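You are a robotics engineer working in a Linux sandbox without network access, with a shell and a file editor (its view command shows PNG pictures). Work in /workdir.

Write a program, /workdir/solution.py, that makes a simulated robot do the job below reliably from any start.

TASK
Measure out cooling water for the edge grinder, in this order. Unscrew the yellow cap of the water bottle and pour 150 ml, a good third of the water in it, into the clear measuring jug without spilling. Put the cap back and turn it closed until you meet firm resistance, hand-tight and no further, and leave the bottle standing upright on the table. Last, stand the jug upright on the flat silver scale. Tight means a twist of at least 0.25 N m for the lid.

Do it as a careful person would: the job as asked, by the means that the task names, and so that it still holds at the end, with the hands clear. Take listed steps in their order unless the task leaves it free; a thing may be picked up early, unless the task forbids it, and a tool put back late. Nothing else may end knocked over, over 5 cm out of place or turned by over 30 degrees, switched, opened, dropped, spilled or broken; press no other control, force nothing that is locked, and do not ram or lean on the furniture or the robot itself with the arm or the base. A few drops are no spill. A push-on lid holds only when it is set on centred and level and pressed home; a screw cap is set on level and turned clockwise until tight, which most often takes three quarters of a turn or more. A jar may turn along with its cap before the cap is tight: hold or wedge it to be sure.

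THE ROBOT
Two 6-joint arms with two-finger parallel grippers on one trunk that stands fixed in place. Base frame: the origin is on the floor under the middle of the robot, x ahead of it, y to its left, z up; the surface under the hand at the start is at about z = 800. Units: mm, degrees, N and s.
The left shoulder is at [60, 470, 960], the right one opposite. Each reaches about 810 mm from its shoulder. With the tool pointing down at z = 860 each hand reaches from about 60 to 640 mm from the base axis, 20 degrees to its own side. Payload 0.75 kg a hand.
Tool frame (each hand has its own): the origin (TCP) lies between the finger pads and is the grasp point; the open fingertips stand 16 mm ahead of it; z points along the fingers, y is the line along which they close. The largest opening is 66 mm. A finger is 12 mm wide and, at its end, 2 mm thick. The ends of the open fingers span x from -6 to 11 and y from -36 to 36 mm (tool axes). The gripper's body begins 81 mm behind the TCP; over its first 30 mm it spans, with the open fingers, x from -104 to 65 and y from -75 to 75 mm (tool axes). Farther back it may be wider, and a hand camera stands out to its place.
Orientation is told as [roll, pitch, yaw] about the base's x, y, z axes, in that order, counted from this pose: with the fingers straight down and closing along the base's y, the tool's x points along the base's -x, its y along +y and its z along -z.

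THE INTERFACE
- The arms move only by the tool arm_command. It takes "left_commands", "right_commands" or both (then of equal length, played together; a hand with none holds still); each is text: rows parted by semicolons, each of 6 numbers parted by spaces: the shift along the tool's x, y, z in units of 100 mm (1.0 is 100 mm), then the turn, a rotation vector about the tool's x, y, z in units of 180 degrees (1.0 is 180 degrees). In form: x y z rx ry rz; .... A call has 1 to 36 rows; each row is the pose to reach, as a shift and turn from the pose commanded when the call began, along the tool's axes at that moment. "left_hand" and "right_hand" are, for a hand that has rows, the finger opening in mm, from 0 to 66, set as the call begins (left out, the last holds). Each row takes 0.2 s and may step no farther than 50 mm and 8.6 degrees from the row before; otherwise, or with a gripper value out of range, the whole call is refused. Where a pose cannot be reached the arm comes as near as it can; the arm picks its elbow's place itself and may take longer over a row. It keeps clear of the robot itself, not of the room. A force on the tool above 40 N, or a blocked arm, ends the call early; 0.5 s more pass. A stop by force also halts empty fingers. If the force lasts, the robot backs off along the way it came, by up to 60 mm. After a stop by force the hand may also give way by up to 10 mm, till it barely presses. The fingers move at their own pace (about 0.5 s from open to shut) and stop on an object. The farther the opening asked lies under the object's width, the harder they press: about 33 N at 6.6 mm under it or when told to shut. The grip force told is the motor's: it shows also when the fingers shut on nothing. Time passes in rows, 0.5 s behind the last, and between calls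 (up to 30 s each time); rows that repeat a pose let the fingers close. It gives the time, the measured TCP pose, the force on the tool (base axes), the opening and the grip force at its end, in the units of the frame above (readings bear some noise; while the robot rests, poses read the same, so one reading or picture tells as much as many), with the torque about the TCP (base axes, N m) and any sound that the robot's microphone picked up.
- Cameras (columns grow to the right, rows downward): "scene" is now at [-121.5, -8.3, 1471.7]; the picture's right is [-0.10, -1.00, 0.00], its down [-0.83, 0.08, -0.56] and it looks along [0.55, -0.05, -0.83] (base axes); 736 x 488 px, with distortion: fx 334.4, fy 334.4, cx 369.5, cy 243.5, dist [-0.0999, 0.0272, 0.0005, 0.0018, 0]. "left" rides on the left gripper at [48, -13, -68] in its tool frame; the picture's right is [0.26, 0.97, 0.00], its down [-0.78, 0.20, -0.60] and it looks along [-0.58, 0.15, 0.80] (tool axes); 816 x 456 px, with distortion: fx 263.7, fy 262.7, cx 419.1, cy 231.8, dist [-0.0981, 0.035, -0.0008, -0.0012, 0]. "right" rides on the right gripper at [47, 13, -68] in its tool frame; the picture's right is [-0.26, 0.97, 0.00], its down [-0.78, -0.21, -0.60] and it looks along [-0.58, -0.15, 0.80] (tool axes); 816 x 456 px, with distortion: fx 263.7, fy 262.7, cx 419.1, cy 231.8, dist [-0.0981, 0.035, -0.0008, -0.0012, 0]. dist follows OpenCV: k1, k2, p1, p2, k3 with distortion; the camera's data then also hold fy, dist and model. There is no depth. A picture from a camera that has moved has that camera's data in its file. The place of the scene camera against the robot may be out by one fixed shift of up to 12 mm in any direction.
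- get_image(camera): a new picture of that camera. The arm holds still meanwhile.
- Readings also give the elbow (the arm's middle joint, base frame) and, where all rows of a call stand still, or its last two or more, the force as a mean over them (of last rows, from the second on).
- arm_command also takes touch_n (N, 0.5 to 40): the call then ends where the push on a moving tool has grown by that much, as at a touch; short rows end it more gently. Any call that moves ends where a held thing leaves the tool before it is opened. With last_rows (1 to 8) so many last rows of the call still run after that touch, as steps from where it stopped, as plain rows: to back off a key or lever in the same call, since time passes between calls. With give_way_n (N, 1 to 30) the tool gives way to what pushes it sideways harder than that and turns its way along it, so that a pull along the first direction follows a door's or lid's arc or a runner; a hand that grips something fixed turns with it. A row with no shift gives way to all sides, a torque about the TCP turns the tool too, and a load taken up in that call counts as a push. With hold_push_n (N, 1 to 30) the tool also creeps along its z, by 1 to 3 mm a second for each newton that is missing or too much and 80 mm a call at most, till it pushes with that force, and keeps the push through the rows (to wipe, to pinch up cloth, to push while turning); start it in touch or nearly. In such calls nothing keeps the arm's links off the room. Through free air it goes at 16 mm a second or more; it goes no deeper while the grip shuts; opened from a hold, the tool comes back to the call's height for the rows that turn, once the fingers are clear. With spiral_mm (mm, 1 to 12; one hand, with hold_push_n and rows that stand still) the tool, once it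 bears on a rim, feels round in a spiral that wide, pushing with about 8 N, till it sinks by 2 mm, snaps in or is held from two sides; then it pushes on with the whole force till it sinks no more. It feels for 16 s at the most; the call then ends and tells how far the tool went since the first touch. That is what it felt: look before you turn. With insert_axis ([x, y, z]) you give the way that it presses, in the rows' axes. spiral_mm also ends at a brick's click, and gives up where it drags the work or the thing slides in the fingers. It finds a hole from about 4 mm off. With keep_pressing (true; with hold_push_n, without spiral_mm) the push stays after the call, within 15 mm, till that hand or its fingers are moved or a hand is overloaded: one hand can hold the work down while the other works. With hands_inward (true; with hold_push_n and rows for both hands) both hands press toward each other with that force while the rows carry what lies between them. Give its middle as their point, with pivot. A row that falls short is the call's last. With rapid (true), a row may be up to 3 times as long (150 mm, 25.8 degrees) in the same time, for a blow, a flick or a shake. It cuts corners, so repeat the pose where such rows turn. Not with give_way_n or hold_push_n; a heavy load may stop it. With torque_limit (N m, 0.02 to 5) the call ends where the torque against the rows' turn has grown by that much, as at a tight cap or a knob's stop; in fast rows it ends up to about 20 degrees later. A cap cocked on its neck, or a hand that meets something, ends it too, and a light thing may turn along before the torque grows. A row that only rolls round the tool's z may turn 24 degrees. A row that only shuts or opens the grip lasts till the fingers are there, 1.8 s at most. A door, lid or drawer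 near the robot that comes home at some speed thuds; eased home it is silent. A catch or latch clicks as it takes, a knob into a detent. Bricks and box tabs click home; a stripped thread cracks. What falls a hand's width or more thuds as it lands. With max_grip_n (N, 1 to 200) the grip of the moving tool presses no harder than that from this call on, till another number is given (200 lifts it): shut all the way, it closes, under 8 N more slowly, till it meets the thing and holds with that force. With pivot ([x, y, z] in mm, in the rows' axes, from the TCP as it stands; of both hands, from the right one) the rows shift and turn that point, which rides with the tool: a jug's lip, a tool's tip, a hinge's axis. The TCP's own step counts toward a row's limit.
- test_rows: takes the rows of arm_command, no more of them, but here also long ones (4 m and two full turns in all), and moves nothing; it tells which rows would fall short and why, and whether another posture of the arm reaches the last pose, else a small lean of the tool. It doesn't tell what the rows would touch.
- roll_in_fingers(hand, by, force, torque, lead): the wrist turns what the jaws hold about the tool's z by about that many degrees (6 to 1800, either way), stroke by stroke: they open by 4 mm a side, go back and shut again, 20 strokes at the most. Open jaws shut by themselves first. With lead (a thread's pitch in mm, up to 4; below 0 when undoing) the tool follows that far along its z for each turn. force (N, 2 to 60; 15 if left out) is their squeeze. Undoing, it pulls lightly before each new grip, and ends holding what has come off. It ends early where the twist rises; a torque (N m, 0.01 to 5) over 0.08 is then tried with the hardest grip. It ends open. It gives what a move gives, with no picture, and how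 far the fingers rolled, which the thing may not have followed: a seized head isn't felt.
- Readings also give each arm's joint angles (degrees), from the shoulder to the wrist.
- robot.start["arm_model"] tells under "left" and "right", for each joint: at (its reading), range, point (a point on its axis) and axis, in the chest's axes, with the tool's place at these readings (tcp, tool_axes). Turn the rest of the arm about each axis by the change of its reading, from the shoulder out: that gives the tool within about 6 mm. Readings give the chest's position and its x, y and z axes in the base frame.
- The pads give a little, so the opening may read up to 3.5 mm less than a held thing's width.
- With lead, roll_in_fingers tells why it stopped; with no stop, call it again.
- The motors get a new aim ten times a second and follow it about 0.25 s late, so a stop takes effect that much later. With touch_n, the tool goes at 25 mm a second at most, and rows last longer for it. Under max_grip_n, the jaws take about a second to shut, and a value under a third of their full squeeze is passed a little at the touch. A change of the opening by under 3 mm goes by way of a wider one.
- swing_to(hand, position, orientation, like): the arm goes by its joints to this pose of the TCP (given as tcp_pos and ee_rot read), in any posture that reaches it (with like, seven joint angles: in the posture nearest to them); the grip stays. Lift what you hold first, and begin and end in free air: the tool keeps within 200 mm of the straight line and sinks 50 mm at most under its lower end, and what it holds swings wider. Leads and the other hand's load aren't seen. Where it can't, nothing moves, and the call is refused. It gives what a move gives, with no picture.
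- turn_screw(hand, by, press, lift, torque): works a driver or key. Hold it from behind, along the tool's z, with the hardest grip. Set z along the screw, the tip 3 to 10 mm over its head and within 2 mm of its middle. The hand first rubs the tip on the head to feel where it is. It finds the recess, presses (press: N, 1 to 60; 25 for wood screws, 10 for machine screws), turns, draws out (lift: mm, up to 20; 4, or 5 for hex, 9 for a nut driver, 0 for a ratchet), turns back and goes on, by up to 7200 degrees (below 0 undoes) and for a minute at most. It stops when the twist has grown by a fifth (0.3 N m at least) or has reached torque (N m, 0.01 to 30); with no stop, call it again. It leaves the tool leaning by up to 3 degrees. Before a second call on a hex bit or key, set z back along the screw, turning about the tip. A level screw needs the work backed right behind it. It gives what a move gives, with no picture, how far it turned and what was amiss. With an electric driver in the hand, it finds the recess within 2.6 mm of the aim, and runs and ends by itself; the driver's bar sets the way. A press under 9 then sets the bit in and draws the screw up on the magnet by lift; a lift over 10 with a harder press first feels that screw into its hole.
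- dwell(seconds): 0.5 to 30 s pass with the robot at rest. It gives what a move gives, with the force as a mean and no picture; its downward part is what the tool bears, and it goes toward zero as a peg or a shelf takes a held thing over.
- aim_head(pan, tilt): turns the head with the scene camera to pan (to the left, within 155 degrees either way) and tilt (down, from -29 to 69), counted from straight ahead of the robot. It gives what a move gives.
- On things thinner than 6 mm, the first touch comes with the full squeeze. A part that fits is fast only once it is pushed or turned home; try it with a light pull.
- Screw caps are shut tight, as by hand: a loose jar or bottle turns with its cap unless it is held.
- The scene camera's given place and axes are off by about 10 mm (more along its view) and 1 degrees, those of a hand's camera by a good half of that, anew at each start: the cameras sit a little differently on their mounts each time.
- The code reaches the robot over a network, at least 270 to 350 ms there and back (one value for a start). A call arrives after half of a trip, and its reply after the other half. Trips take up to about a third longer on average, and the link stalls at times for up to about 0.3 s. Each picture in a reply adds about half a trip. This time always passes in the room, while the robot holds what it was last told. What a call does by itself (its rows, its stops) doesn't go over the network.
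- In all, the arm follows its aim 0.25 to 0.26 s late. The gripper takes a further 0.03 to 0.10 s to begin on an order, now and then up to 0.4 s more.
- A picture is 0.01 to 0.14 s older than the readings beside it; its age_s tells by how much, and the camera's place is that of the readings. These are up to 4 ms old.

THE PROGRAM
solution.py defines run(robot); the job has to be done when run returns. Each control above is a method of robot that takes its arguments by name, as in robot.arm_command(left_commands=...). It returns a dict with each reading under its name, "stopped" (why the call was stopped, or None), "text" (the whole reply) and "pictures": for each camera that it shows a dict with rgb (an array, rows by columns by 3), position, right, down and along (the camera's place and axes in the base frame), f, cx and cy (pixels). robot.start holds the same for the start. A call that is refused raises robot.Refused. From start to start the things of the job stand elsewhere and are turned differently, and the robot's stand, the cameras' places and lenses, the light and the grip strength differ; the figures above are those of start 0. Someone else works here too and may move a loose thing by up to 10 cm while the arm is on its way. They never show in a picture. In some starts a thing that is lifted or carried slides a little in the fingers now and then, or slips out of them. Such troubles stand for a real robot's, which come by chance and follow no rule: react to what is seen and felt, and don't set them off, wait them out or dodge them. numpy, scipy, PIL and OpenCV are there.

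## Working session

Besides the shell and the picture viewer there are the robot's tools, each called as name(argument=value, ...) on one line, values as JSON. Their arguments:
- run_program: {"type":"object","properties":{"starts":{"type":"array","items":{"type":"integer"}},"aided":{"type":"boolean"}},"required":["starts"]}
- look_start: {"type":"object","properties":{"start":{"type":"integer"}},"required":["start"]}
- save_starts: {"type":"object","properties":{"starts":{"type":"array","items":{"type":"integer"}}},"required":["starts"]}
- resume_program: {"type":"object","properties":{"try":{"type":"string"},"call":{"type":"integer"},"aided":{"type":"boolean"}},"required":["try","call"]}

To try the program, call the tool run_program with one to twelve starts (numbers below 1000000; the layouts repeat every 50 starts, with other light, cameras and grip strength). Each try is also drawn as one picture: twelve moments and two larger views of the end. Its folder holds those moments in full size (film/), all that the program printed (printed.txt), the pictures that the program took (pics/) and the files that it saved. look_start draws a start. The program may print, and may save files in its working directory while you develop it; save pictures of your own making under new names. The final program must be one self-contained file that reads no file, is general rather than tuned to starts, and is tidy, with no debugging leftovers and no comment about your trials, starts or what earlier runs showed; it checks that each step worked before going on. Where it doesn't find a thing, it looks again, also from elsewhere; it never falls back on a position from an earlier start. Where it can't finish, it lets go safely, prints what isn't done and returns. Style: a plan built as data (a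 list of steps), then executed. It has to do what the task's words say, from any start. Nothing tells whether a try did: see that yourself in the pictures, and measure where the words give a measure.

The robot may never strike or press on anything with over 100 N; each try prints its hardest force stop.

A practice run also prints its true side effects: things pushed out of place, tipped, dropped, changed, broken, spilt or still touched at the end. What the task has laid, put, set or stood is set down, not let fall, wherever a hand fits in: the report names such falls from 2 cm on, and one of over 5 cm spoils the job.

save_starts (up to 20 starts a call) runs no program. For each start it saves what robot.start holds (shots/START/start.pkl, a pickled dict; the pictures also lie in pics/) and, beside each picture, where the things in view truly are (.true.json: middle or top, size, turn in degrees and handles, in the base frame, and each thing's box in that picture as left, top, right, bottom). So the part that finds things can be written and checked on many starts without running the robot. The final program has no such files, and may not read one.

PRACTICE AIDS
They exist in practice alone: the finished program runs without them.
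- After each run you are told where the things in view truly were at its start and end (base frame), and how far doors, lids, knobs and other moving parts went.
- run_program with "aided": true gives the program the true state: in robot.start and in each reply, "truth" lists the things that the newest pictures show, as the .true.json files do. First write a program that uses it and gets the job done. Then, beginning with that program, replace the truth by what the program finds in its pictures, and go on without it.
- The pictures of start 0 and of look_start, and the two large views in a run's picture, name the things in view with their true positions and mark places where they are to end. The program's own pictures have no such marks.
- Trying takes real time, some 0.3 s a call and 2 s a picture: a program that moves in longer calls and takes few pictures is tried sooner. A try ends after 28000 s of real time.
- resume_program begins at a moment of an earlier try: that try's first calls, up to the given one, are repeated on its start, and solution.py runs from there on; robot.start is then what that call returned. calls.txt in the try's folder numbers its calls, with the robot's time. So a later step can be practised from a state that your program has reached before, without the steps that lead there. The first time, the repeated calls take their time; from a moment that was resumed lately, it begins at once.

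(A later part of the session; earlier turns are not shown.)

```bash
cd /workdir && cat dev/s1_core.py
```

```text
"""Measure out 150 ml of water into the jug, close the bottle, and stand the jug on the scale.

The left hand holds the bottle from the side and the right hand works its cap from above.
Lengths are in mm and angles in degrees, in the robot's base frame.
"""
import re
from itertools import chain, islice, product

import cv2
import numpy as np
from scipy.ndimage import map_coordinates
from scipy.optimize import brentq, least_squares
from scipy.spatial.distance import cdist
from scipy.spatial.transform import Rotation

TABLE = 800.0
WANTED_ML = 150.0

MOUTH_RADIUS, MOUTH = 11.0, 213.0
RING = np.array([[15.7, 196.0], [16.2, 200.3]])  # profiles: radius, height above the bottle's base
CAP = np.array([[16.0, 203.5], [15.4, 212.0], [13.85, 215.3]])
RING_AND_CAP = np.vstack([RING, CAP])
BARE_RING = RING - [0.6, 0]  # seen from above, its edge is dark
CAP_EDGE = np.array([0.0, 0.0, 203.0])
LABEL_RADIUS, LABEL_FOOT, LABEL_LINE = 32.0, 64.5, 116.2
THREAD_PITCH, THREAD_TURN = 3.0, 270.0

JUG_HEIGHT = 145.3
JUG_RIM, JUG_BASE, JUG_SPOUT, JUG_HANDLE = 58.7, 50.0, 70.7, 101.0

SCALE_LENGTH, SCALE_WIDTH, SCALE_HEIGHT = 220.0, 170.0, 18.0
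PAN = np.array([18.0, 0.0, 0.0])

UP = np.array([0.0, 0.0, 1.0])


class Trouble(Exception):
    """A step could not be done."""


# ---------------------------------------------------------------- geometry

def norm(v):
    return np.linalg.norm(v, axis=-1)


def unit(v):
    v = np.asarray(v, float)
    return v / np.maximum(norm(v), 1e-9)[..., None]


def turn(vector):
    return Rotation.from_rotvec(vector, degrees=True).as_matrix()


def turn_vector(matrix):
    return Rotation.from_matrix(matrix).as_rotvec(degrees=True)


def about_y(angle):
    c, s = np.cos(np.radians(angle)), np.sin(np.radians(angle))
    return np.array([[c, 0, s], [0, 1, 0], [-s, 0, c]])


def about_z(angle):
    c, s = np.cos(np.radians(angle)), np.sin(np.radians(angle))
    return np.array([[c, -s, 0], [s, c, 0], [0, 0, 1]])


def angle_between(a, b):
    return np.degrees(np.arctan2(norm(np.cross(a, b)), np.dot(a, b)))


def turn_onto(a, b):
    """The least turn that brings direction a onto direction b."""
    return turn(unit(np.cross(a, b)) * angle_between(a, b))


def heading_of(v):
    return np.degrees(np.arctan2(v[1], v[0]))


def toward(heading):
    a = np.radians(heading)
    return np.stack([np.cos(a), np.sin(a), np.zeros_like(a)], -1)


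def wrapped(angle):
    return (angle + 180) % 360 - 180


def at_height(point, z):
    return np.array([point[0], point[1], z], float)


def tool_axes(heading, dip, roll=0.0):
    """Tool axes with the fingers along a heading, dipped below the horizon."""
    return about_z(heading) @ about_y(90 + dip) @ about_z(roll)


class Pose:
    """A frame: its origin p and its axes R."""

    def __init__(self, p, R=np.eye(3)):
        self.p, self.R = np.array(p, float), R

    def __matmul__(self, other):
        if isinstance(other, Pose):
            return Pose(self @ other.p, self.R @ other.R)
        return self.p + np.asarray(other, float) @ self.R.T

    def inverse(self):
        return Pose(-self.p @ self.R, self.R.T)

    def shifted(self, shift):
        return Pose(self.p + shift, self.R)

    def turned(self, matrix, pivot=None):
        pivot = self.p if pivot is None else pivot
        return Pose(pivot + matrix @ (self.p - pivot), matrix @ self.R)

    def nudged(self, x, pivot=None):
        return self.turned(turn(x[3:]), pivot).shifted(x[:3])

    def distance(self, other):
        """In mm, with a degree counted as two of them."""
        return norm(other.p - self.p) + 2 * norm(turn_vector(other.R @ self.R.T))

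    def line_to(self, other, mm, degrees):
        shift, spin = other.p - self.p, turn_vector(other.R @ self.R.T)
        count = int(np.ceil(max(1, norm(shift) / mm, norm(spin) / degrees)))
        return [self.nudged(np.r_[shift, spin] * k / count) for k in range(1, count + 1)]


def placed(balls, pose):
    """Balls (rows of x, y, z and radius) that ride with a pose."""
    return np.column_stack([pose @ balls[:, :3], balls[:, 3]])


def thinned(points, spacing):
    kept = [points[0]]
    for point in points:
        if norm(kept - point).min() > spacing:
            kept.append(point)
    return np.array(kept)


def gap(some, others):
    return (cdist(some[:, :3], others[:, :3]) - some[:, 3:] - others[:, 3]).min()


# ---------------------------------------------------------------- the arms

UPPER_ARM = np.array([59.55, 0.0, 300.0])
FOREARM, HAND = 300.0, 199.7
JOINT_LOW = np.array([-175.0, -104, 2, -175, -105, -175])
JOINT_HIGH = np.array([175.0, 70, 178, 175, 126, 175])
LINK_WEIGHTS, SURE_TORQUE = np.array([19.6, 11.35, 3.86]), 10.5
FREE_LAG = 38.0  # how far an arm that nothing holds back may trail its command
READ_ZERO = np.diag([-1.0, 1.0, -1.0])
OPEN = 66.0
FINGER_BALLS = np.array([[4.0, 3, 10, 7], [2, 8, -8, 13], [0, 13, -30, 19], [0, 15, -58, 22]])
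HAND_BALLS = np.array([[0.0, y, -98, 23] for y in range(-56, 57, 28)]
                      + [[50, 0, -82, 26], [-45, 0, -105, 25], [-86, -18, -114, 31], [-86, 18, -114, 31],
                         [0, 0, -140, 36], [0, 0, -180, 36]])


class Arm:
    """One arm. Poses are true ones: the joints' offsets, sag and friction are allowed for."""

    def __init__(self, robot, readings, name):
        self.robot, self.readings, self.name = robot, readings, name
        self.side = 1 if name == "right" else -1
        self.shoulder = np.array([60.0, -470.0 * self.side, 960.0])
        camera_axes = np.array([[-0.256 * self.side, -0.7757, -0.5769],
                                [0.9667, -0.2054 * self.side, -0.1528 * self.side],
                                [0.0, -0.5968, 0.8024]])
        self.mount = Pose([47.7, 12.5 * self.side, -67.5], turn(turn_vector(camera_axes)))
        self.offsets = np.zeros(6)
        self.load = 0.0
        self.goal, self.aim = self.joints, self.pose
        self.stops_known = 0

    def links(self, q):
        """The tool's pose, and a point on each joint's axis with that axis."""
        waist = about_z(self.side * q[0])
        elbow = self.shoulder + waist @ about_y(q[1]) @ UPPER_ARM
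        forearm = waist @ about_y(q[1] + q[2]) @ about_z(self.side * q[3])
        wrist = elbow + forearm[:, 2] * FOREARM
        R = forearm @ about_y(q[4]) @ about_z(self.side * q[5])
        points = [self.shoulder, self.shoulder, elbow, wrist, wrist, wrist]
        axes = [self.side * UP, waist[:, 1], waist[:, 1], self.side * forearm[:, 2], forearm[:, 1], self.side * R[:, 2]]
        return Pose(wrist + R[:, 2] * HAND, R), np.array(points), np.array(axes)

    def forward(self, q):
        return self.links(q)[0]

    def solve(self, pose, near=None):
        """Joint angles for a pose; beyond its reach the arm is left stretched."""
        wrist = pose.p - pose.R[:, 2] * HAND - self.shoulder
        upper = norm(UPPER_ARM)
        span = np.clip(norm(wrist), 20, upper + FOREARM - 1e-6)
        crook = np.degrees(np.arctan2(UPPER_ARM[0], UPPER_ARM[2]))
        raised = np.degrees(np.arccos((upper ** 2 + span ** 2 - FOREARM ** 2) / (2 * upper * span)))
        bent = np.degrees(np.arccos((upper ** 2 + FOREARM ** 2 - span ** 2) / (2 * upper * FOREARM)))
        waist = heading_of(wrist)
        shoulder, elbow = angle_between(UP, wrist) - raised - crook, 180 - bent + crook
        M = (about_z(waist) @ about_y(shoulder + elbow)).T @ pose.R
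        postures = [np.array([self.side * waist, shoulder, elbow, self.side * heading_of(flip * M[:, 2]),
                              flip * angle_between(UP, M[:, 2]), self.side * heading_of([-flip * M[2, 0], flip * M[2, 1]])])
                    for flip in (1, -1)]
        return min(postures, key=lambda q: abs(q[3]) if near is None else abs(q - near).sum())

    def slack(self, pose, elbow=43.0):
        """Degrees to spare before a joint's end, a stretched elbow or a straight wrist."""
        q = self.solve(pose)
        return min((q - JOINT_LOW).min() - 6, (JOINT_HIGH - q).min() - 6, q[2] - elbow, 78 - abs(q[3]), abs(q[4]) - 12)

    def balls(self, q, width=OPEN):
        """The room that the hand and the forearm take up."""
        tool, points, _ = self.links(q)
        finger = FINGER_BALLS + [0, width / 2, 0, 0]
        forearm = np.column_stack([np.linspace(points[2], points[3], 8), np.full(8, 38)])
        return np.vstack([placed(np.vstack([finger, finger * [1, -1, 1, 1], HAND_BALLS]), tool), forearm])

    def facing(self, target, eye):
        """The pose in which the camera is at eye and sees the target past the fingers."""
        axes = tool_axes(heading_of(target - eye), angle_between(target - eye, UP) - 82)
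        return Pose(eye - axes @ self.mount.p, axes)

    def call(self, control, **arguments):
        """Use a control, and keep its readings. Gives why it was stopped, or None."""
        reply = getattr(self.robot, control)(**arguments)
        self.readings.update(reply)
        reason = reply["stopped"] or ("out of reach" if "out of reach" in reply["text"] else None)
        self.readings["stops"] += bool(reason)
        return reason

    @property
    def width(self):
        return self.readings[self.name + "_gripper_width"]

    @property
    def force(self):
        return np.array(self.readings[self.name + "_contact_force"])

    @property
    def moment(self):
        return np.array(self.readings[self.name + "_moment"])

    @property
    def joints(self):
        return np.delete(self.readings[self.name + "_joint angles"], 2) + self.offsets

    @property
    def pose(self):
        rounding = self.readings[self.name + "_tcp_pos"] - self.forward(self.joints - self.offsets).p
        return self.forward(self.joints).shifted(rounding)

    @property
    def target(self):
        return self.forward(self.goal)

    @property
    def roll(self):
        return self.goal[5] - self.offsets[5]

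    def overhangs(self, q):
        """How far the upper arm, the forearm and the hand each reach out from the shoulder's axis, in metres."""
        tool, points, axes = self.links(q)
        return np.cross(np.diff([*points[1:4], tool.p], axis=0), -UP) @ axes[1] / 1000

    def strain(self, pose, load):
        """By how many N m the shoulder bears more than it is sure to lift."""
        return max(0.0, self.overhangs(self.solve(pose)) @ (LINK_WEIGHTS + load) - SURE_TORQUE)

    def eased(self, pose, load):
        """The pose drawn in so far that the shoulder can lift the load from there."""
        return pose.shifted(55 * self.strain(pose, load) * toward(heading_of(self.shoulder - pose.p)))

    def softness(self, q):
        """By how much each joint sags, and by how much friction holds it back."""
        tool, points, axes = self.links(q)
        upper, fore, hand = self.overhangs(q)
        levers = (np.cross(tool.p - points, -UP) * axes).sum(1) / 1000
        shoulder, elbow = upper + fore + 0.2 * hand, fore + hand
        carried = self.load * levers * np.array([0, 0.22, 0.13, 1.3, 0.5, 0])
        sag = np.array([0, 3.28 * shoulder - 0.125, 0.255 + 0.2 * elbow, 3.4 * levers[3], 0.115 + 0.96 * levers[4], 0])
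        friction = np.array([0.13, 0.375 + 1.68 * shoulder, 0.285 + 0.5 * elbow, 0.15, 0.2 + 0.32 * levers[4], 0.2])
        return sag + carried, friction + 0.5 * abs(carried)

    def aim_for(self, q, way=0.0):
        """The pose to command so that joints moving in these ways (-1, 0, 1) come to q."""
        sag, friction = self.softness(q)
        return self.forward(q - self.offsets - sag + way * friction)

    def command(self, aim, q):
        """Command a pose outright, by the robot's own means of getting there."""
        angles = Rotation.from_matrix(aim.R @ READ_ZERO).as_euler("xyz", degrees=True)
        for _ in range(3):
            reason = self.call("swing_to", hand=self.name, position=aim.p.tolist(), orientation=angles.tolist(),
                               like=np.insert(q, 2, 0).tolist())
            if not reason:
                self.aim, self.stops_known = aim, self.readings["stops"]
                return
            if self.aim_for(self.joints).distance(aim) > FREE_LAG:
                break
        self.give_up(reason)

    def give_up(self, reason):
        self.goal, self.aim = self.joints, self.aim_for(self.joints)
        raise Trouble(f"the {self.name} arm was stopped ({reason})")

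    def send(self, aims, grip=None):
        """Command these poses in turn.

        A stop resets what both arms are commanded, so that is given anew. The friction in a stretched arm can
        read as a force; where the arm was still following its rows at such a stop, it goes on.
        """
        rows, stops = [], 0
        for aim in aims:
            rows += (rows[-1] if rows else self.aim).line_to(aim, 48, 8.3)
        opening = {} if grip is None else {self.name + "_hand": float(grip)}
        while rows:
            if self.stops_known < self.readings["stops"]:
                self.command(self.aim, self.joints)
            steps = [self.aim.inverse() @ row for row in rows[:36]]
            text = "; ".join(" ".join(f"{v:.5f}" for v in np.r_[s.p / 100, turn_vector(s.R) / 180]) for s in steps)
            reason = self.call("arm_command", **{self.name + "_commands": text}, **opening)
            done = len(steps)
            if reason:
                stops += 1
                row = re.search(r"row (\d+).*the force", reason)
                here, last = self.aim_for(self.joints), int(row.group(1)) if row else 0
                off, done = min(((here.distance(rows[k]), k + 1) for k in range(max(0, last - 4), last)), default=(np.inf, 0))
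                if off > FREE_LAG or stops > 10:
                    self.give_up(reason)
            self.aim, rows = rows[done - 1], rows[done:]

    def follow_joints(self, postures, grip=None):
        aims = []
        for before, q in zip([self.goal, *postures], postures):
            aims.append(self.aim_for(q, np.clip((q - before) / 0.04, -1, 1)))
        self.goal = postures[-1]
        self.send(aims + [aims[-1]] * 2 + [self.aim_for(self.goal)], grip)

    def follow(self, poses, grip=None):
        postures = [self.goal]
        for pose in poses:
            postures.append(self.solve(pose, postures[-1]))
        if any(abs(q[3]) > 110 or q[2] < 25 for q in postures[1:]):
            raise Trouble(f"the {self.name} arm cannot reach that far")
        self.follow_joints(postures[1:], grip)

    def move(self, *poses, mm=22.0, degrees=4.5, grip=None):
        """Go along straight lines through the poses, at most so far in each fifth of a second."""
        path = [self.target]
        for pose in poses:
            path += path[-1].line_to(pose, mm, degrees)
        self.follow(path[1:], grip)

    def draw_back(self, distance, mm=8.0):
        self.move(self.target @ Pose([0, 0, -distance]), mm=mm)

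    def way_to(self, pose, start=None, pace=1.0):
        """The postures that lead to a pose when all joints turn evenly."""
        first, last = self.solve(start) if start else self.goal, self.solve(pose)
        count = int(np.ceil(max(2, (abs(last - first) / [3, 4, 5, 7, 7, 7]).max() / pace)))
        return np.linspace(first, last, count + 1)[1:]

    def sweep(self, pose, grip=None):
        self.follow_joints(self.way_to(pose), grip)

    def screw(self, angle, pitch=0.0, degrees=8.0):
        """Roll about the tool's axis, and advance along it as a thread would."""
        angles = np.linspace(0, angle, int(abs(angle) / degrees) + 2)[1:]
        self.follow([self.target @ Pose([0, 0, pitch * a / 360], about_z(a)) for a in angles])

    def sink(self, shift):
        """Lower the hand slowly by elbow and wrist alone: a moving shoulder gives way sideways at the least touch."""
        tool, points, axes = self.links(self.goal)
        rates = np.radians(np.cross(axes, tool.p - points)).T * [0, 0, 1, 0, 1, 0]
        end = self.goal + np.linalg.pinv(rates) @ shift
        self.follow_joints(np.linspace(self.goal, end, int(norm(shift) / 1.5) + 2)[1:])

    def settle(self, pose, mm=0.8, degrees=0.4, tries=4):
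        """Creep up to a pose until the readings show that the tool is there."""
        self.goal = self.solve(pose, self.goal)
        extra = way = np.zeros(6)
        for _ in range(tries):
            now = self.pose
            if norm(now.p - pose.p) < mm and norm(turn_vector(now.R @ pose.R.T)) < degrees:
                return
            error = self.goal - self.solve(now, self.goal)
            before, way = way, np.sign(error) * (abs(error) > [0.04, 0.06, 0.06, 0.12, 0.12, 0.1])
            extra = np.where(way * before > 0, extra + np.clip(error, -0.6, 0.6), 0)
            self.send([self.aim_for(self.goal + extra, 0.85 * way)] * 3 + [self.aim_for(self.goal)])

    def swing(self, pose):
        self.goal = self.solve(pose)
        self.command(self.aim_for(self.goal), self.goal)

    def grip(self, width):
        self.send([self.aim] * 4, width)

    def wait(self, seconds):
        self.call("dwell", seconds=seconds)

    def look(self):
        picture = self.robot.get_image(camera=self.name)["pictures"][self.name]
        return View(picture, self.pose @ self.mount)
```

```bash
cd /workdir && sed -n 1,420p dev/s3_job.py
```

```text
# ---------------------------------------------------------------- what is known of the room

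BOTTLE_BALLS = np.array([[0.0, 0, z, 33] for z in range(20, 141, 15)] + [[0, 0, 160, 27], [0, 0, 180, 18], [0, 0, 202, 16]])
HANDLE_BALLS = np.array([[x, 0, z, 12] for x in (70, JUG_HANDLE - 12) for z in range(42, 119, 19)])
JUG_BALLS = np.array([[*(toward(a) * np.interp(z, [0, 125, 145], [JUG_BASE, JUG_RIM - 1, rim_radius(a)]) + z * UP), 2]
                      for z in (25, 55, 85, 115, 130, 145) for a in range(0, 360, 10)] + list(HANDLE_BALLS))
NO_BALLS = np.zeros((0, 4))
RESTS = {"left": Pose([280, 400, 1180], tool_axes(-18, 65)), "right": Pose([280, -400, 1180], tool_axes(18, 65))}


class Job:
    """The robot, and where the things are. The bottle's and the jug's poses are those of their bases."""

    def __init__(self, robot):
        self.robot = robot
        readings = dict(robot.start, stops=0)
        self.left, self.right = self.arms = [Arm(robot, readings, name) for name in ("left", "right")]
        self.eye = self.scale = self.jug = self.stand = self.felt = None
        self.glass = NO_BALLS
        self.bottle_hold = self.cap_hold = None  # poses in the holding hand's frame
        self.hold_was_seen = False
        self.leg = None  # the carry of the jug that is under way
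        self.neck_shift = np.zeros(3)  # from where the left arm puts the neck to where the right camera sees it
        self.tilt_reached = 0.0

    @property
    def bottle(self):
        return self.left.pose @ self.bottle_hold if self.bottle_hold else self.stand

    @property
    def hold_is_good(self):
        return self.hold_was_seen and (self.bottle_hold @ BOTTLE_GRASP).distance(Pose([0, 0, 0])) < 32

    @property
    def neck(self):
        return self.bottle.shifted(self.neck_shift)

    @property
    def yellow(self):
        """The profile of what is yellow on the bottle."""
        return BARE_RING if self.cap_hold else RING_AND_CAP

    def holding(self, bottle):
        """The left hand's pose that gives the bottle this pose."""
        return bottle @ self.bottle_hold.inverse()

    def look(self, pictures=1):
        taken = [self.robot.get_image(camera="scene")["pictures"]["scene"] for _ in range(pictures)]
        return View(dict(taken[0], rgb=np.mean([picture["rgb"] for picture in taken], 0)), self.eye)

    def obstacles(self, arm, **instead):
        """What an arm has to keep clear of. The bottle and the jug may be given other poses, or None."""
        other = self.left if arm is self.right else self.right
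        poses = {"bottle": self.bottle, "jug": self.jug, "other": other.pose, **instead}
        things = [placed(balls, poses[name]) for name, balls in (("bottle", BOTTLE_BALLS), ("jug", JUG_BALLS)) if poses[name]]
        return np.vstack([self.glass, other.balls(other.solve(poses["other"] or RESTS[other.name])), *things])

    def from_scale(self, places):
        """How far places are from the scale's edge."""
        return norm((abs(self.scale.inverse() @ places)[..., :2] - [SCALE_LENGTH / 2, SCALE_WIDTH / 2]).clip(0))

    def free_places(self, radius, near):
        """Places where the bare table was seen all round, the nearest first."""
        around = self.felt[:, None] + radius * toward(np.arange(0.0, 360, 45))
        seen = (cdist(around.reshape(-1, 3), self.felt).min(1).reshape(-1, 8) < 35).all(1)
        return sorted(self.felt[seen & (self.from_scale(self.felt) > radius + 15)], key=lambda place: norm(place - near))

    def rest(self, arm):
        if norm(arm.target.p - RESTS[arm.name].p) > 20:
            arm.sweep(RESTS[arm.name])


def taken_up(arm, poses, width=OPEN, load=NO_BALLS):
    return np.vstack([balls for pose in poses for balls in (arm.balls(arm.solve(pose), width), placed(load, pose))])


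def room(arm, poses, obstacles, width=OPEN, load=NO_BALLS):
    """The least gap that an arm and its load leave in these poses; far below zero where it cannot reach them."""
    for pose in poses:
        if arm.slack(pose) < 0:
            return arm.slack(pose) - 1000
    return gap(taken_up(arm, poses, width, load), obstacles)


# ---------------------------------------------------------------- finding the things

SURVEY = [(25, 380, 1170, -20, 70, -25), (45, 435, 1130, 15, 82, 40), (62, 420, 1130, 20, 55, -10), (45, 330, 1120, 0, 100, 0)]
VIEWPOINTS = [(25, 35), (0, 45), (45, 25), (20, 55), (-25, 30), (-20, 50), (0, 25), (12, 30), (-12, 38)]


def survey_with(arm):
    """Pictures of the table from four postures, each with its joint readings; the steepest first."""
    taken = []
    for heading, reach, z, lean, dip, roll in SURVEY:
        axes = about_z(heading * arm.side) @ turn([-lean * arm.side, 0, 0]) @ tool_axes(0, dip, roll * arm.side)
        arm.sweep(Pose(at_height(arm.shoulder + toward(heading * arm.side) * reach, z), axes), grip=OPEN)
        arm.wait(0.5)
        taken.append((arm.look(), arm.solve(arm.pose, arm.joints) - arm.offsets))
    arm.mount = find_mount(arm, [view for view, _ in taken])
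    return sorted(taken, key=lambda entry: entry[0].pose.R[2, 2])


def find_bottle(job, views):
    """The pose of the bottle, standing on the table, or None."""
    for view in views:
        for middle in yellow_spots(view):
            guess = Pose(at_height(view.on_level(middle, TABLE + job.yellow[:, 1].mean()), TABLE))
            if norm(guess.p - job.left.shoulder) < 780:
                found = fit_yellow(view, guess, job.yellow, [7, 7, 0.01])
                if found:
                    return found
    return None


def look_for_bottle(job):
    bottle = find_bottle(job, (look() for look in (job.look, job.left.look, job.right.look)))
    if not bottle:
        raise Trouble("the bottle is not to be seen standing on the table")
    return bottle


def views_of(job, arm, target):
    """Views of a point from one side after another, taken by an arm that keeps well clear of things."""
    for bearing, rise in VIEWPOINTS:
        direction = about_z(heading_of(arm.shoulder - target) + arm.side * bearing) @ about_y(-rise)[:, 0]
        poses = [arm.facing(target, target + distance * direction) for distance in range(260, 600, 40)]
        around = job.obstacles(arm)
        pose = next((pose for pose in poses if arm.slack(pose) > 0 and pose.p[2] > 1070
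                     and gap(np.vstack([arm.balls(q) for q in arm.way_to(pose)]), around) > 30), None)
        if pose:
            arm.sweep(pose)
            yield arm.look()


def look_for_jug(job, expected, scene, within=125.0):
    """The jug's pose, from the scene's view and more and more of the right hand's, until its rim stands out clearly."""
    rim = expected + JUG_HEIGHT * UP
    evidence = [rim_evidence(scene, rim[2])]
    for view in views_of(job, job.right, rim):
        evidence.append(rim_evidence(view, rim[2]))
        found, score = find_rim(evidence, rim[2], rim, within)
        note('  jug', found.p, heading_of(found.R[:, 0]), 'score', score)
        if score > 7 and norm(found.p - rim) < 8 or score > 9 and len(evidence) >= 3:
            job.rest(job.right)
            return found.shifted(-JUG_HEIGHT * UP)
    raise Trouble("the jug is not to be seen standing upright")


def jug_is_at(jug, views):
    """The jug's pose as the views show it, if that is next to the given one; else None."""
    rim = jug.p + JUG_HEIGHT * UP
    found, score = find_rim([rim_evidence(view, rim[2]) for view in views], rim[2], rim, 110)
    note('  jug at', found.p - rim, heading_of(found.R[:, 0]), 'score', score)
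    return jug.shifted(found.p - rim) if score > 5.5 and norm(found.p - rim) < 8 else None


def find_things(job):
    for arm in job.arms:
        arm.swing(Pose([300, -480 * arm.side, 1160], tool_axes(0, 90)))
    job.robot.aim_head(pan=-8 if job.eye else 3, tilt=47)
    job.eye = None
    scene = job.look(pictures=2)
    job.eye, taken, sightings = scene.pose, {}, []
    for arm in job.arms:
        taken[arm] = survey_with(arm)
        job.rest(arm)
        sightings += sight_table(arm, taken[arm], scene)
    job.eye = calibrate(scene, job.arms, sightings)
    views = [scene.seen_from(job.eye)]
    views += [view.seen_from(arm.forward(q + arm.offsets) @ arm.mount) for arm in job.arms for view, q in taken[arm]]
    job.felt = thinned(views[0].on_level(np.vstack([pixels for *_, pixels in sightings]), TABLE), 25)
    job.glass = np.array([[x, y, TABLE + z, 16] for x, y, _ in find_glass(views[0]) for z in (60, 115, 165)]).reshape(-1, 4)
    job.scale = next(filter(None, map(find_scale, views)), None)
    job.stand = find_bottle(job, [job.look()] + views)
    if not job.scale or not job.stand:
        raise Trouble(f"the {'bottle' if job.scale else 'scale'} is not to be seen")
    rim, score = find_rim([rim_evidence(view, TABLE + JUG_HEIGHT) for view in views], TABLE + JUG_HEIGHT)
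    job.jug = rim.shifted(-JUG_HEIGHT * UP)
    if score < 11:
        job.jug = look_for_jug(job, job.jug.p, job.look(2), within=400)
    note('found', job.stand.p, job.jug.p, heading_of(job.jug.R[:, 0]), score, job.scale.p, len(job.felt))


def check_jug(job):
    """Make sure that the jug still stands where it is thought to, or find it anew. Gives whether it did."""
    scene, before = job.look(2), job.jug
    if not jug_is_at(before, [scene]):
        found = look_for_jug(job, before.p, scene)
        if norm(found.p - before.p) > 8:
            job.jug = found
    return job.jug is before


# ---------------------------------------------------------------- the bottle

BOTTLE_GRIP = np.array([0.0, 0.0, 93.0])
BOTTLE_GRASP = Pose(BOTTLE_GRIP + [3, 0, 0], tool_axes(0, 0))
BOTTLE_PASS = Pose(BOTTLE_GRIP + [11, 0, 0], tool_axes(0, 0))  # deeper in, the open fingers stand wider apart
WORKING_HEIGHT = 95.0
FULL_WEIGHT, NEWTON_PER_ML = 4.3, 0.00981


def best_side(job, place):
    """An upright bottle's pose at a place, turned to where the left hand best gets at it, and the room there."""
    arm = job.left
    options, around = [], job.obstacles(arm, bottle=None, other=None)
    for veer in sorted(range(-80, 81, 10), key=abs):
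        bottle = Pose(place, about_z(heading_of(place - arm.shoulder) + veer))
        poses = [bottle @ BOTTLE_GRASP] + [bottle.shifted(z * UP) @ BOTTLE_PASS for z in (0, 60, 120, 192)]
        wrist_flipped = any(arm.solve(pose)[4] > 0 for pose in poses)
        spare = -2000 if wrist_flipped else room(arm, poses, around)
        options.append((min(spare, 20) - 0.1 * abs(veer), bottle, spare))
        if spare > 20:
            break
    return max(options, key=lambda option: option[0])[1:]


def close_in_on_bottle(job):
    """Bring the open left fingers round the cap; False if the bottle or the jug is no longer where it was."""
    arm = job.left
    job.stand, spare = best_side(job, job.stand.p)
    note('side', heading_of(job.stand.R[:, 0]) - heading_of(job.stand.p - arm.shoulder), spare)
    if spare < 0:
        raise Trouble("there is no room to take the bottle")
    axes = job.stand.R @ tool_axes(0, 50)
    arm.sweep(Pose(job.stand @ [0, 0, MOUTH] - 75 * axes[:, 2], axes), grip=OPEN)
    seen = fit_yellow(arm.look(), job.stand, job.yellow, [5, 5, 2], least=0.35)
    if not seen:
        return False
    arm.sweep(seen.shifted(192 * UP) @ BOTTLE_PASS)
    arm.move(seen.shifted(142 * UP) @ BOTTLE_PASS, mm=10)
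    if not job.cap_hold:
        seen = fit_yellow(arm.look(), seen, RING_AND_CAP, [2, 2, 1.5], least=0.25) and seen
    if not (seen and check_jug(job)):
        arm.move(arm.target.shifted(60 * UP))
        return False
    job.stand = Pose(at_height(seen.p, TABLE), seen.R)
    return True


def holds_bottle(arm):
    return 12 < arm.width < 64


def note_hold(job):
    """See how the bottle sits in the left fingers now. Gives whether it sits well."""
    arm, hold = job.left, BOTTLE_GRASP.inverse()
    if not holds_bottle(arm):
        raise Trouble("the bottle slipped out of the fingers")
    seen = arm.width > 50 and fit_label(arm.look().seen_from(arm.mount), hold, hold @ BOTTLE_GRIP)
    job.bottle_hold, job.hold_was_seen = seen or job.bottle_hold, bool(seen)
    return job.hold_is_good


def grip_bottle(job):
    """Come down round the bottle from its cap, shut the fingers, and lift it."""
    arm, grasp = job.left, job.stand @ BOTTLE_GRASP
    arm.move(job.stand.shifted(92 * UP) @ BOTTLE_PASS, mm=8)
    arm.settle(arm.target, mm=1.5, tries=2)
    arm.move(job.stand @ BOTTLE_PASS, grasp, mm=6)
    arm.grip(0)
    tell(arm, 'grip')
    if not holds_bottle(arm):
        raise Trouble("the fingers missed the bottle")
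    job.bottle_hold, job.hold_was_seen = arm.pose.inverse() @ job.stand, False
    arm.load = FULL_WEIGHT - NEWTON_PER_ML * WANTED_ML * (job.tilt_reached > 0)
    eased = arm.eased(grasp, arm.load)
    arm.move(eased.shifted(6 * UP), eased.shifted(WORKING_HEIGHT * UP), mm=7)
    note_hold(job); truth('water bottle')


def take_bottle(job):
    """Have the bottle well in the left hand; where it has slid far in the fingers, put it down and take it anew."""
    for _ in range(6):
        if job.bottle_hold and not job.hold_is_good:
            set_bottle_down(job)
        if not job.bottle_hold:
            job.rest(job.left)
            job.stand = look_for_bottle(job)
            if close_in_on_bottle(job):
                grip_bottle(job)
        if job.bottle_hold and job.hold_is_good:
            return
    raise Trouble("the bottle could not be taken")


def arc(pivot, start, end, bow):
    """Poses that lead from start to end round an upright axis, bowed in toward it."""
    swing = wrapped(heading_of(end.p - pivot) - heading_of(start.p - pivot))
    unswung = end.turned(about_z(-swing), pivot)
    change = np.r_[unswung.p - start.p, turn_vector(unswung.R @ start.R.T)]
    inward = bow * toward(heading_of(pivot - start.p))
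    return [start.nudged(share * change).shifted(np.sin(np.pi * share) * inward).turned(about_z(share * swing), pivot)
            for share in np.linspace(0, 1, len(start.line_to(end, 16, 4)) + 1 + bow // 10)]


def carry_bottle(job, bottle):
    """Carry the upright bottle to a pose, no higher than what is in the way asks for."""
    arm = job.left
    here, there = arm.eased(arm.target, arm.load), job.holding(bottle)
    load, around = placed(BOTTLE_BALLS, job.bottle_hold), job.obstacles(arm, bottle=None)
    options = []
    for rise, bow in product(range(0, 140, 15), (0, 50, 100)):
        z = max(here.p[2], there.p[2]) + rise
        way = arc(arm.shoulder, *(Pose(at_height(pose.p, z), pose.R) for pose in (here, there)), bow)
        if not options or all(arm.slack(pose) > -3 for pose in way):
            options.append((gap(taken_up(arm, way, arm.width, load), around), way))
            if options[-1][0] > 22:
                break
    spare, way = max(options, key=lambda option: option[0])
    note('carry', way[0].p[2], spare, bow)
    if spare < 0:
        raise Trouble("there is no room to carry the bottle")
    arm.move(*arm.target.line_to(here, 6, 1), *way, there, mm=20)
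    if note_hold(job) and job.holding(bottle).distance(there) > 5:
        arm.move(job.holding(bottle), mm=4, degrees=1.5)


def present_bottle(job):
    """Hold the bottle upright where the right hand can work on it from above."""
    arm = job.left
    places = [np.array([x, y, TABLE + WORKING_HEIGHT + z]) for z in (0, 20) for y in (-160, -190) for x in (255, 230, 205)]
    poses = [Pose(place, about_z(heading_of(place - arm.shoulder))) for place in places]
    for _ in range(3):
        take_bottle(job)
        check_jug(job)
        load, around = placed(BOTTLE_BALLS, job.bottle_hold), job.obstacles(arm, bottle=None, other=None)
        carry_bottle(job, max(poses, key=lambda pose: min(35, room(arm, [job.holding(pose)], around, load=load))))
        tell(arm, 'station'); truth('water bottle')
        if job.hold_is_good:
            return
    raise Trouble("the bottle does not stay put in the fingers")


def place_for_bottle(job):
    """Where to stand the bottle: near where it stood, with room for the hand, and out of the jug's way."""
    options, start, end = [], job.jug.p, at_height(job.scale @ PAN, TABLE)
    legs = plan_legs(job, bottle=None)
    way = np.vstack([[*start, JUG_HANDLE], [*end, JUG_HANDLE]] + [leg.balls() for leg in legs])
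    for place in [job.stand.p] + job.free_places(40, job.stand.p)[:70]:
        clear = min(gap(placed(BOTTLE_BALLS, Pose(place)), balls) for balls in (way, job.obstacles(job.left, bottle=None, other=None)))
        if clear > 15 or not options:
            bottle, spare = best_side(job, place)
            options.append((min(clear, 35) + 2 * min(spare, 20) - 0.03 * norm(place - job.stand.p), bottle))
            if clear > 35 and spare > 20:
                break
    return max(options, key=lambda option: option[0])[1]


def set_down(arm, pose):
    """Lower a load to a pose, and on until it holds the hand up."""
    arm.move(pose, mm=2.5)
    arm.load = 0.0
    for depth in range(5, 100, 6):
        arm.move(pose.shifted(-depth * UP), mm=2)
        tell(arm, 'down')
        if arm.pose.p[2] > arm.target.p[2] + 2.5:
            return
    raise Trouble(f"nothing takes the {arm.name} hand's load")


def allow_for_slide(job):
    """Take a bottle whose label doesn't show to hang as low as the fingers' opening allows.

    One that leans far ahead is not fully righted, since that would bring the wrist down onto the table.
    """
    if not job.hold_was_seen:
        sunk = np.interp(job.left.width, [36, 50, 56], [117, 72, 52])
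        job.bottle_hold = BOTTLE_GRASP.inverse() @ Pose(-sunk * UP)
    lean = 90 - angle_between(UP, job.bottle_hold.R[:, 2])
    job.bottle_hold = job.bottle_hold.turned(about_y(min(0, 4 - lean)), np.zeros(3))


def set_bottle_down(job):
    """Stand the bottle on the table and leave it."""
    arm = job.left
    if norm((arm.target.p - job.stand.p)[:2]) > 25:
        note_hold(job)
        allow_for_slide(job)
        check_jug(job)
        job.stand = place_for_bottle(job)
        carry_bottle(job, job.stand.shifted(28 * UP))
    allow_for_slide(job)
    set_down(arm, job.holding(job.stand))
    job.bottle_hold = None; arm.look(); truth('water bottle')
    arm.grip(OPEN)
    clear = job.stand.shifted(207 * UP) @ BOTTLE_PASS
    arm.move(Pose(at_height(clear.p, arm.target.p[2] + 8), clear.R), clear, mm=9)
    job.rest(arm)


def stand_bottle(job):
    if job.bottle_hold:
        set_bottle_down(job)
    job.stand = look_for_bottle(job); truth('water bottle', 'lid')


# ---------------------------------------------------------------- the cap

CAP_GRASP, CAP_OPENING = 213.0, 52.0
CAP_IN_HAND = Pose([0, 0.4, CAP_GRASP], np.diag([1.0, -1.0, -1.0]))
ON_THREAD, ON_MOUTH = 3.8, 10.0  # how far above its closed place the loose cap rests
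STROKE = 160.0
FIRM_TWIST, LEAST_TWIST = 0.38, 0.29  # N m


def over_bottle(job, height, roll, aside=0.0):
    """The right hand's pose on the bottle's axis, pointing down at it; or aside, with the camera nearer the axis."""
    place = job.neck @ [0, 0, height]
    axes = tool_axes(heading_of(place - job.right.shoulder), 90, roll + job.right.offsets[5])
    return Pose(place, turn_onto(UP, job.neck.R[:, 2]) @ axes) @ Pose([-aside, 0, 0])


def holds_cap(arm):
    return 25 < arm.width < 36


def sight_neck(job, stops, aside):
    """Look down at the neck from these heights and rolls, and note where the lines of sight cross."""
    height_spread = 0.01 if job.cap_hold else 5  # the bare ring's height shows poorly; it is known from the cap's
```

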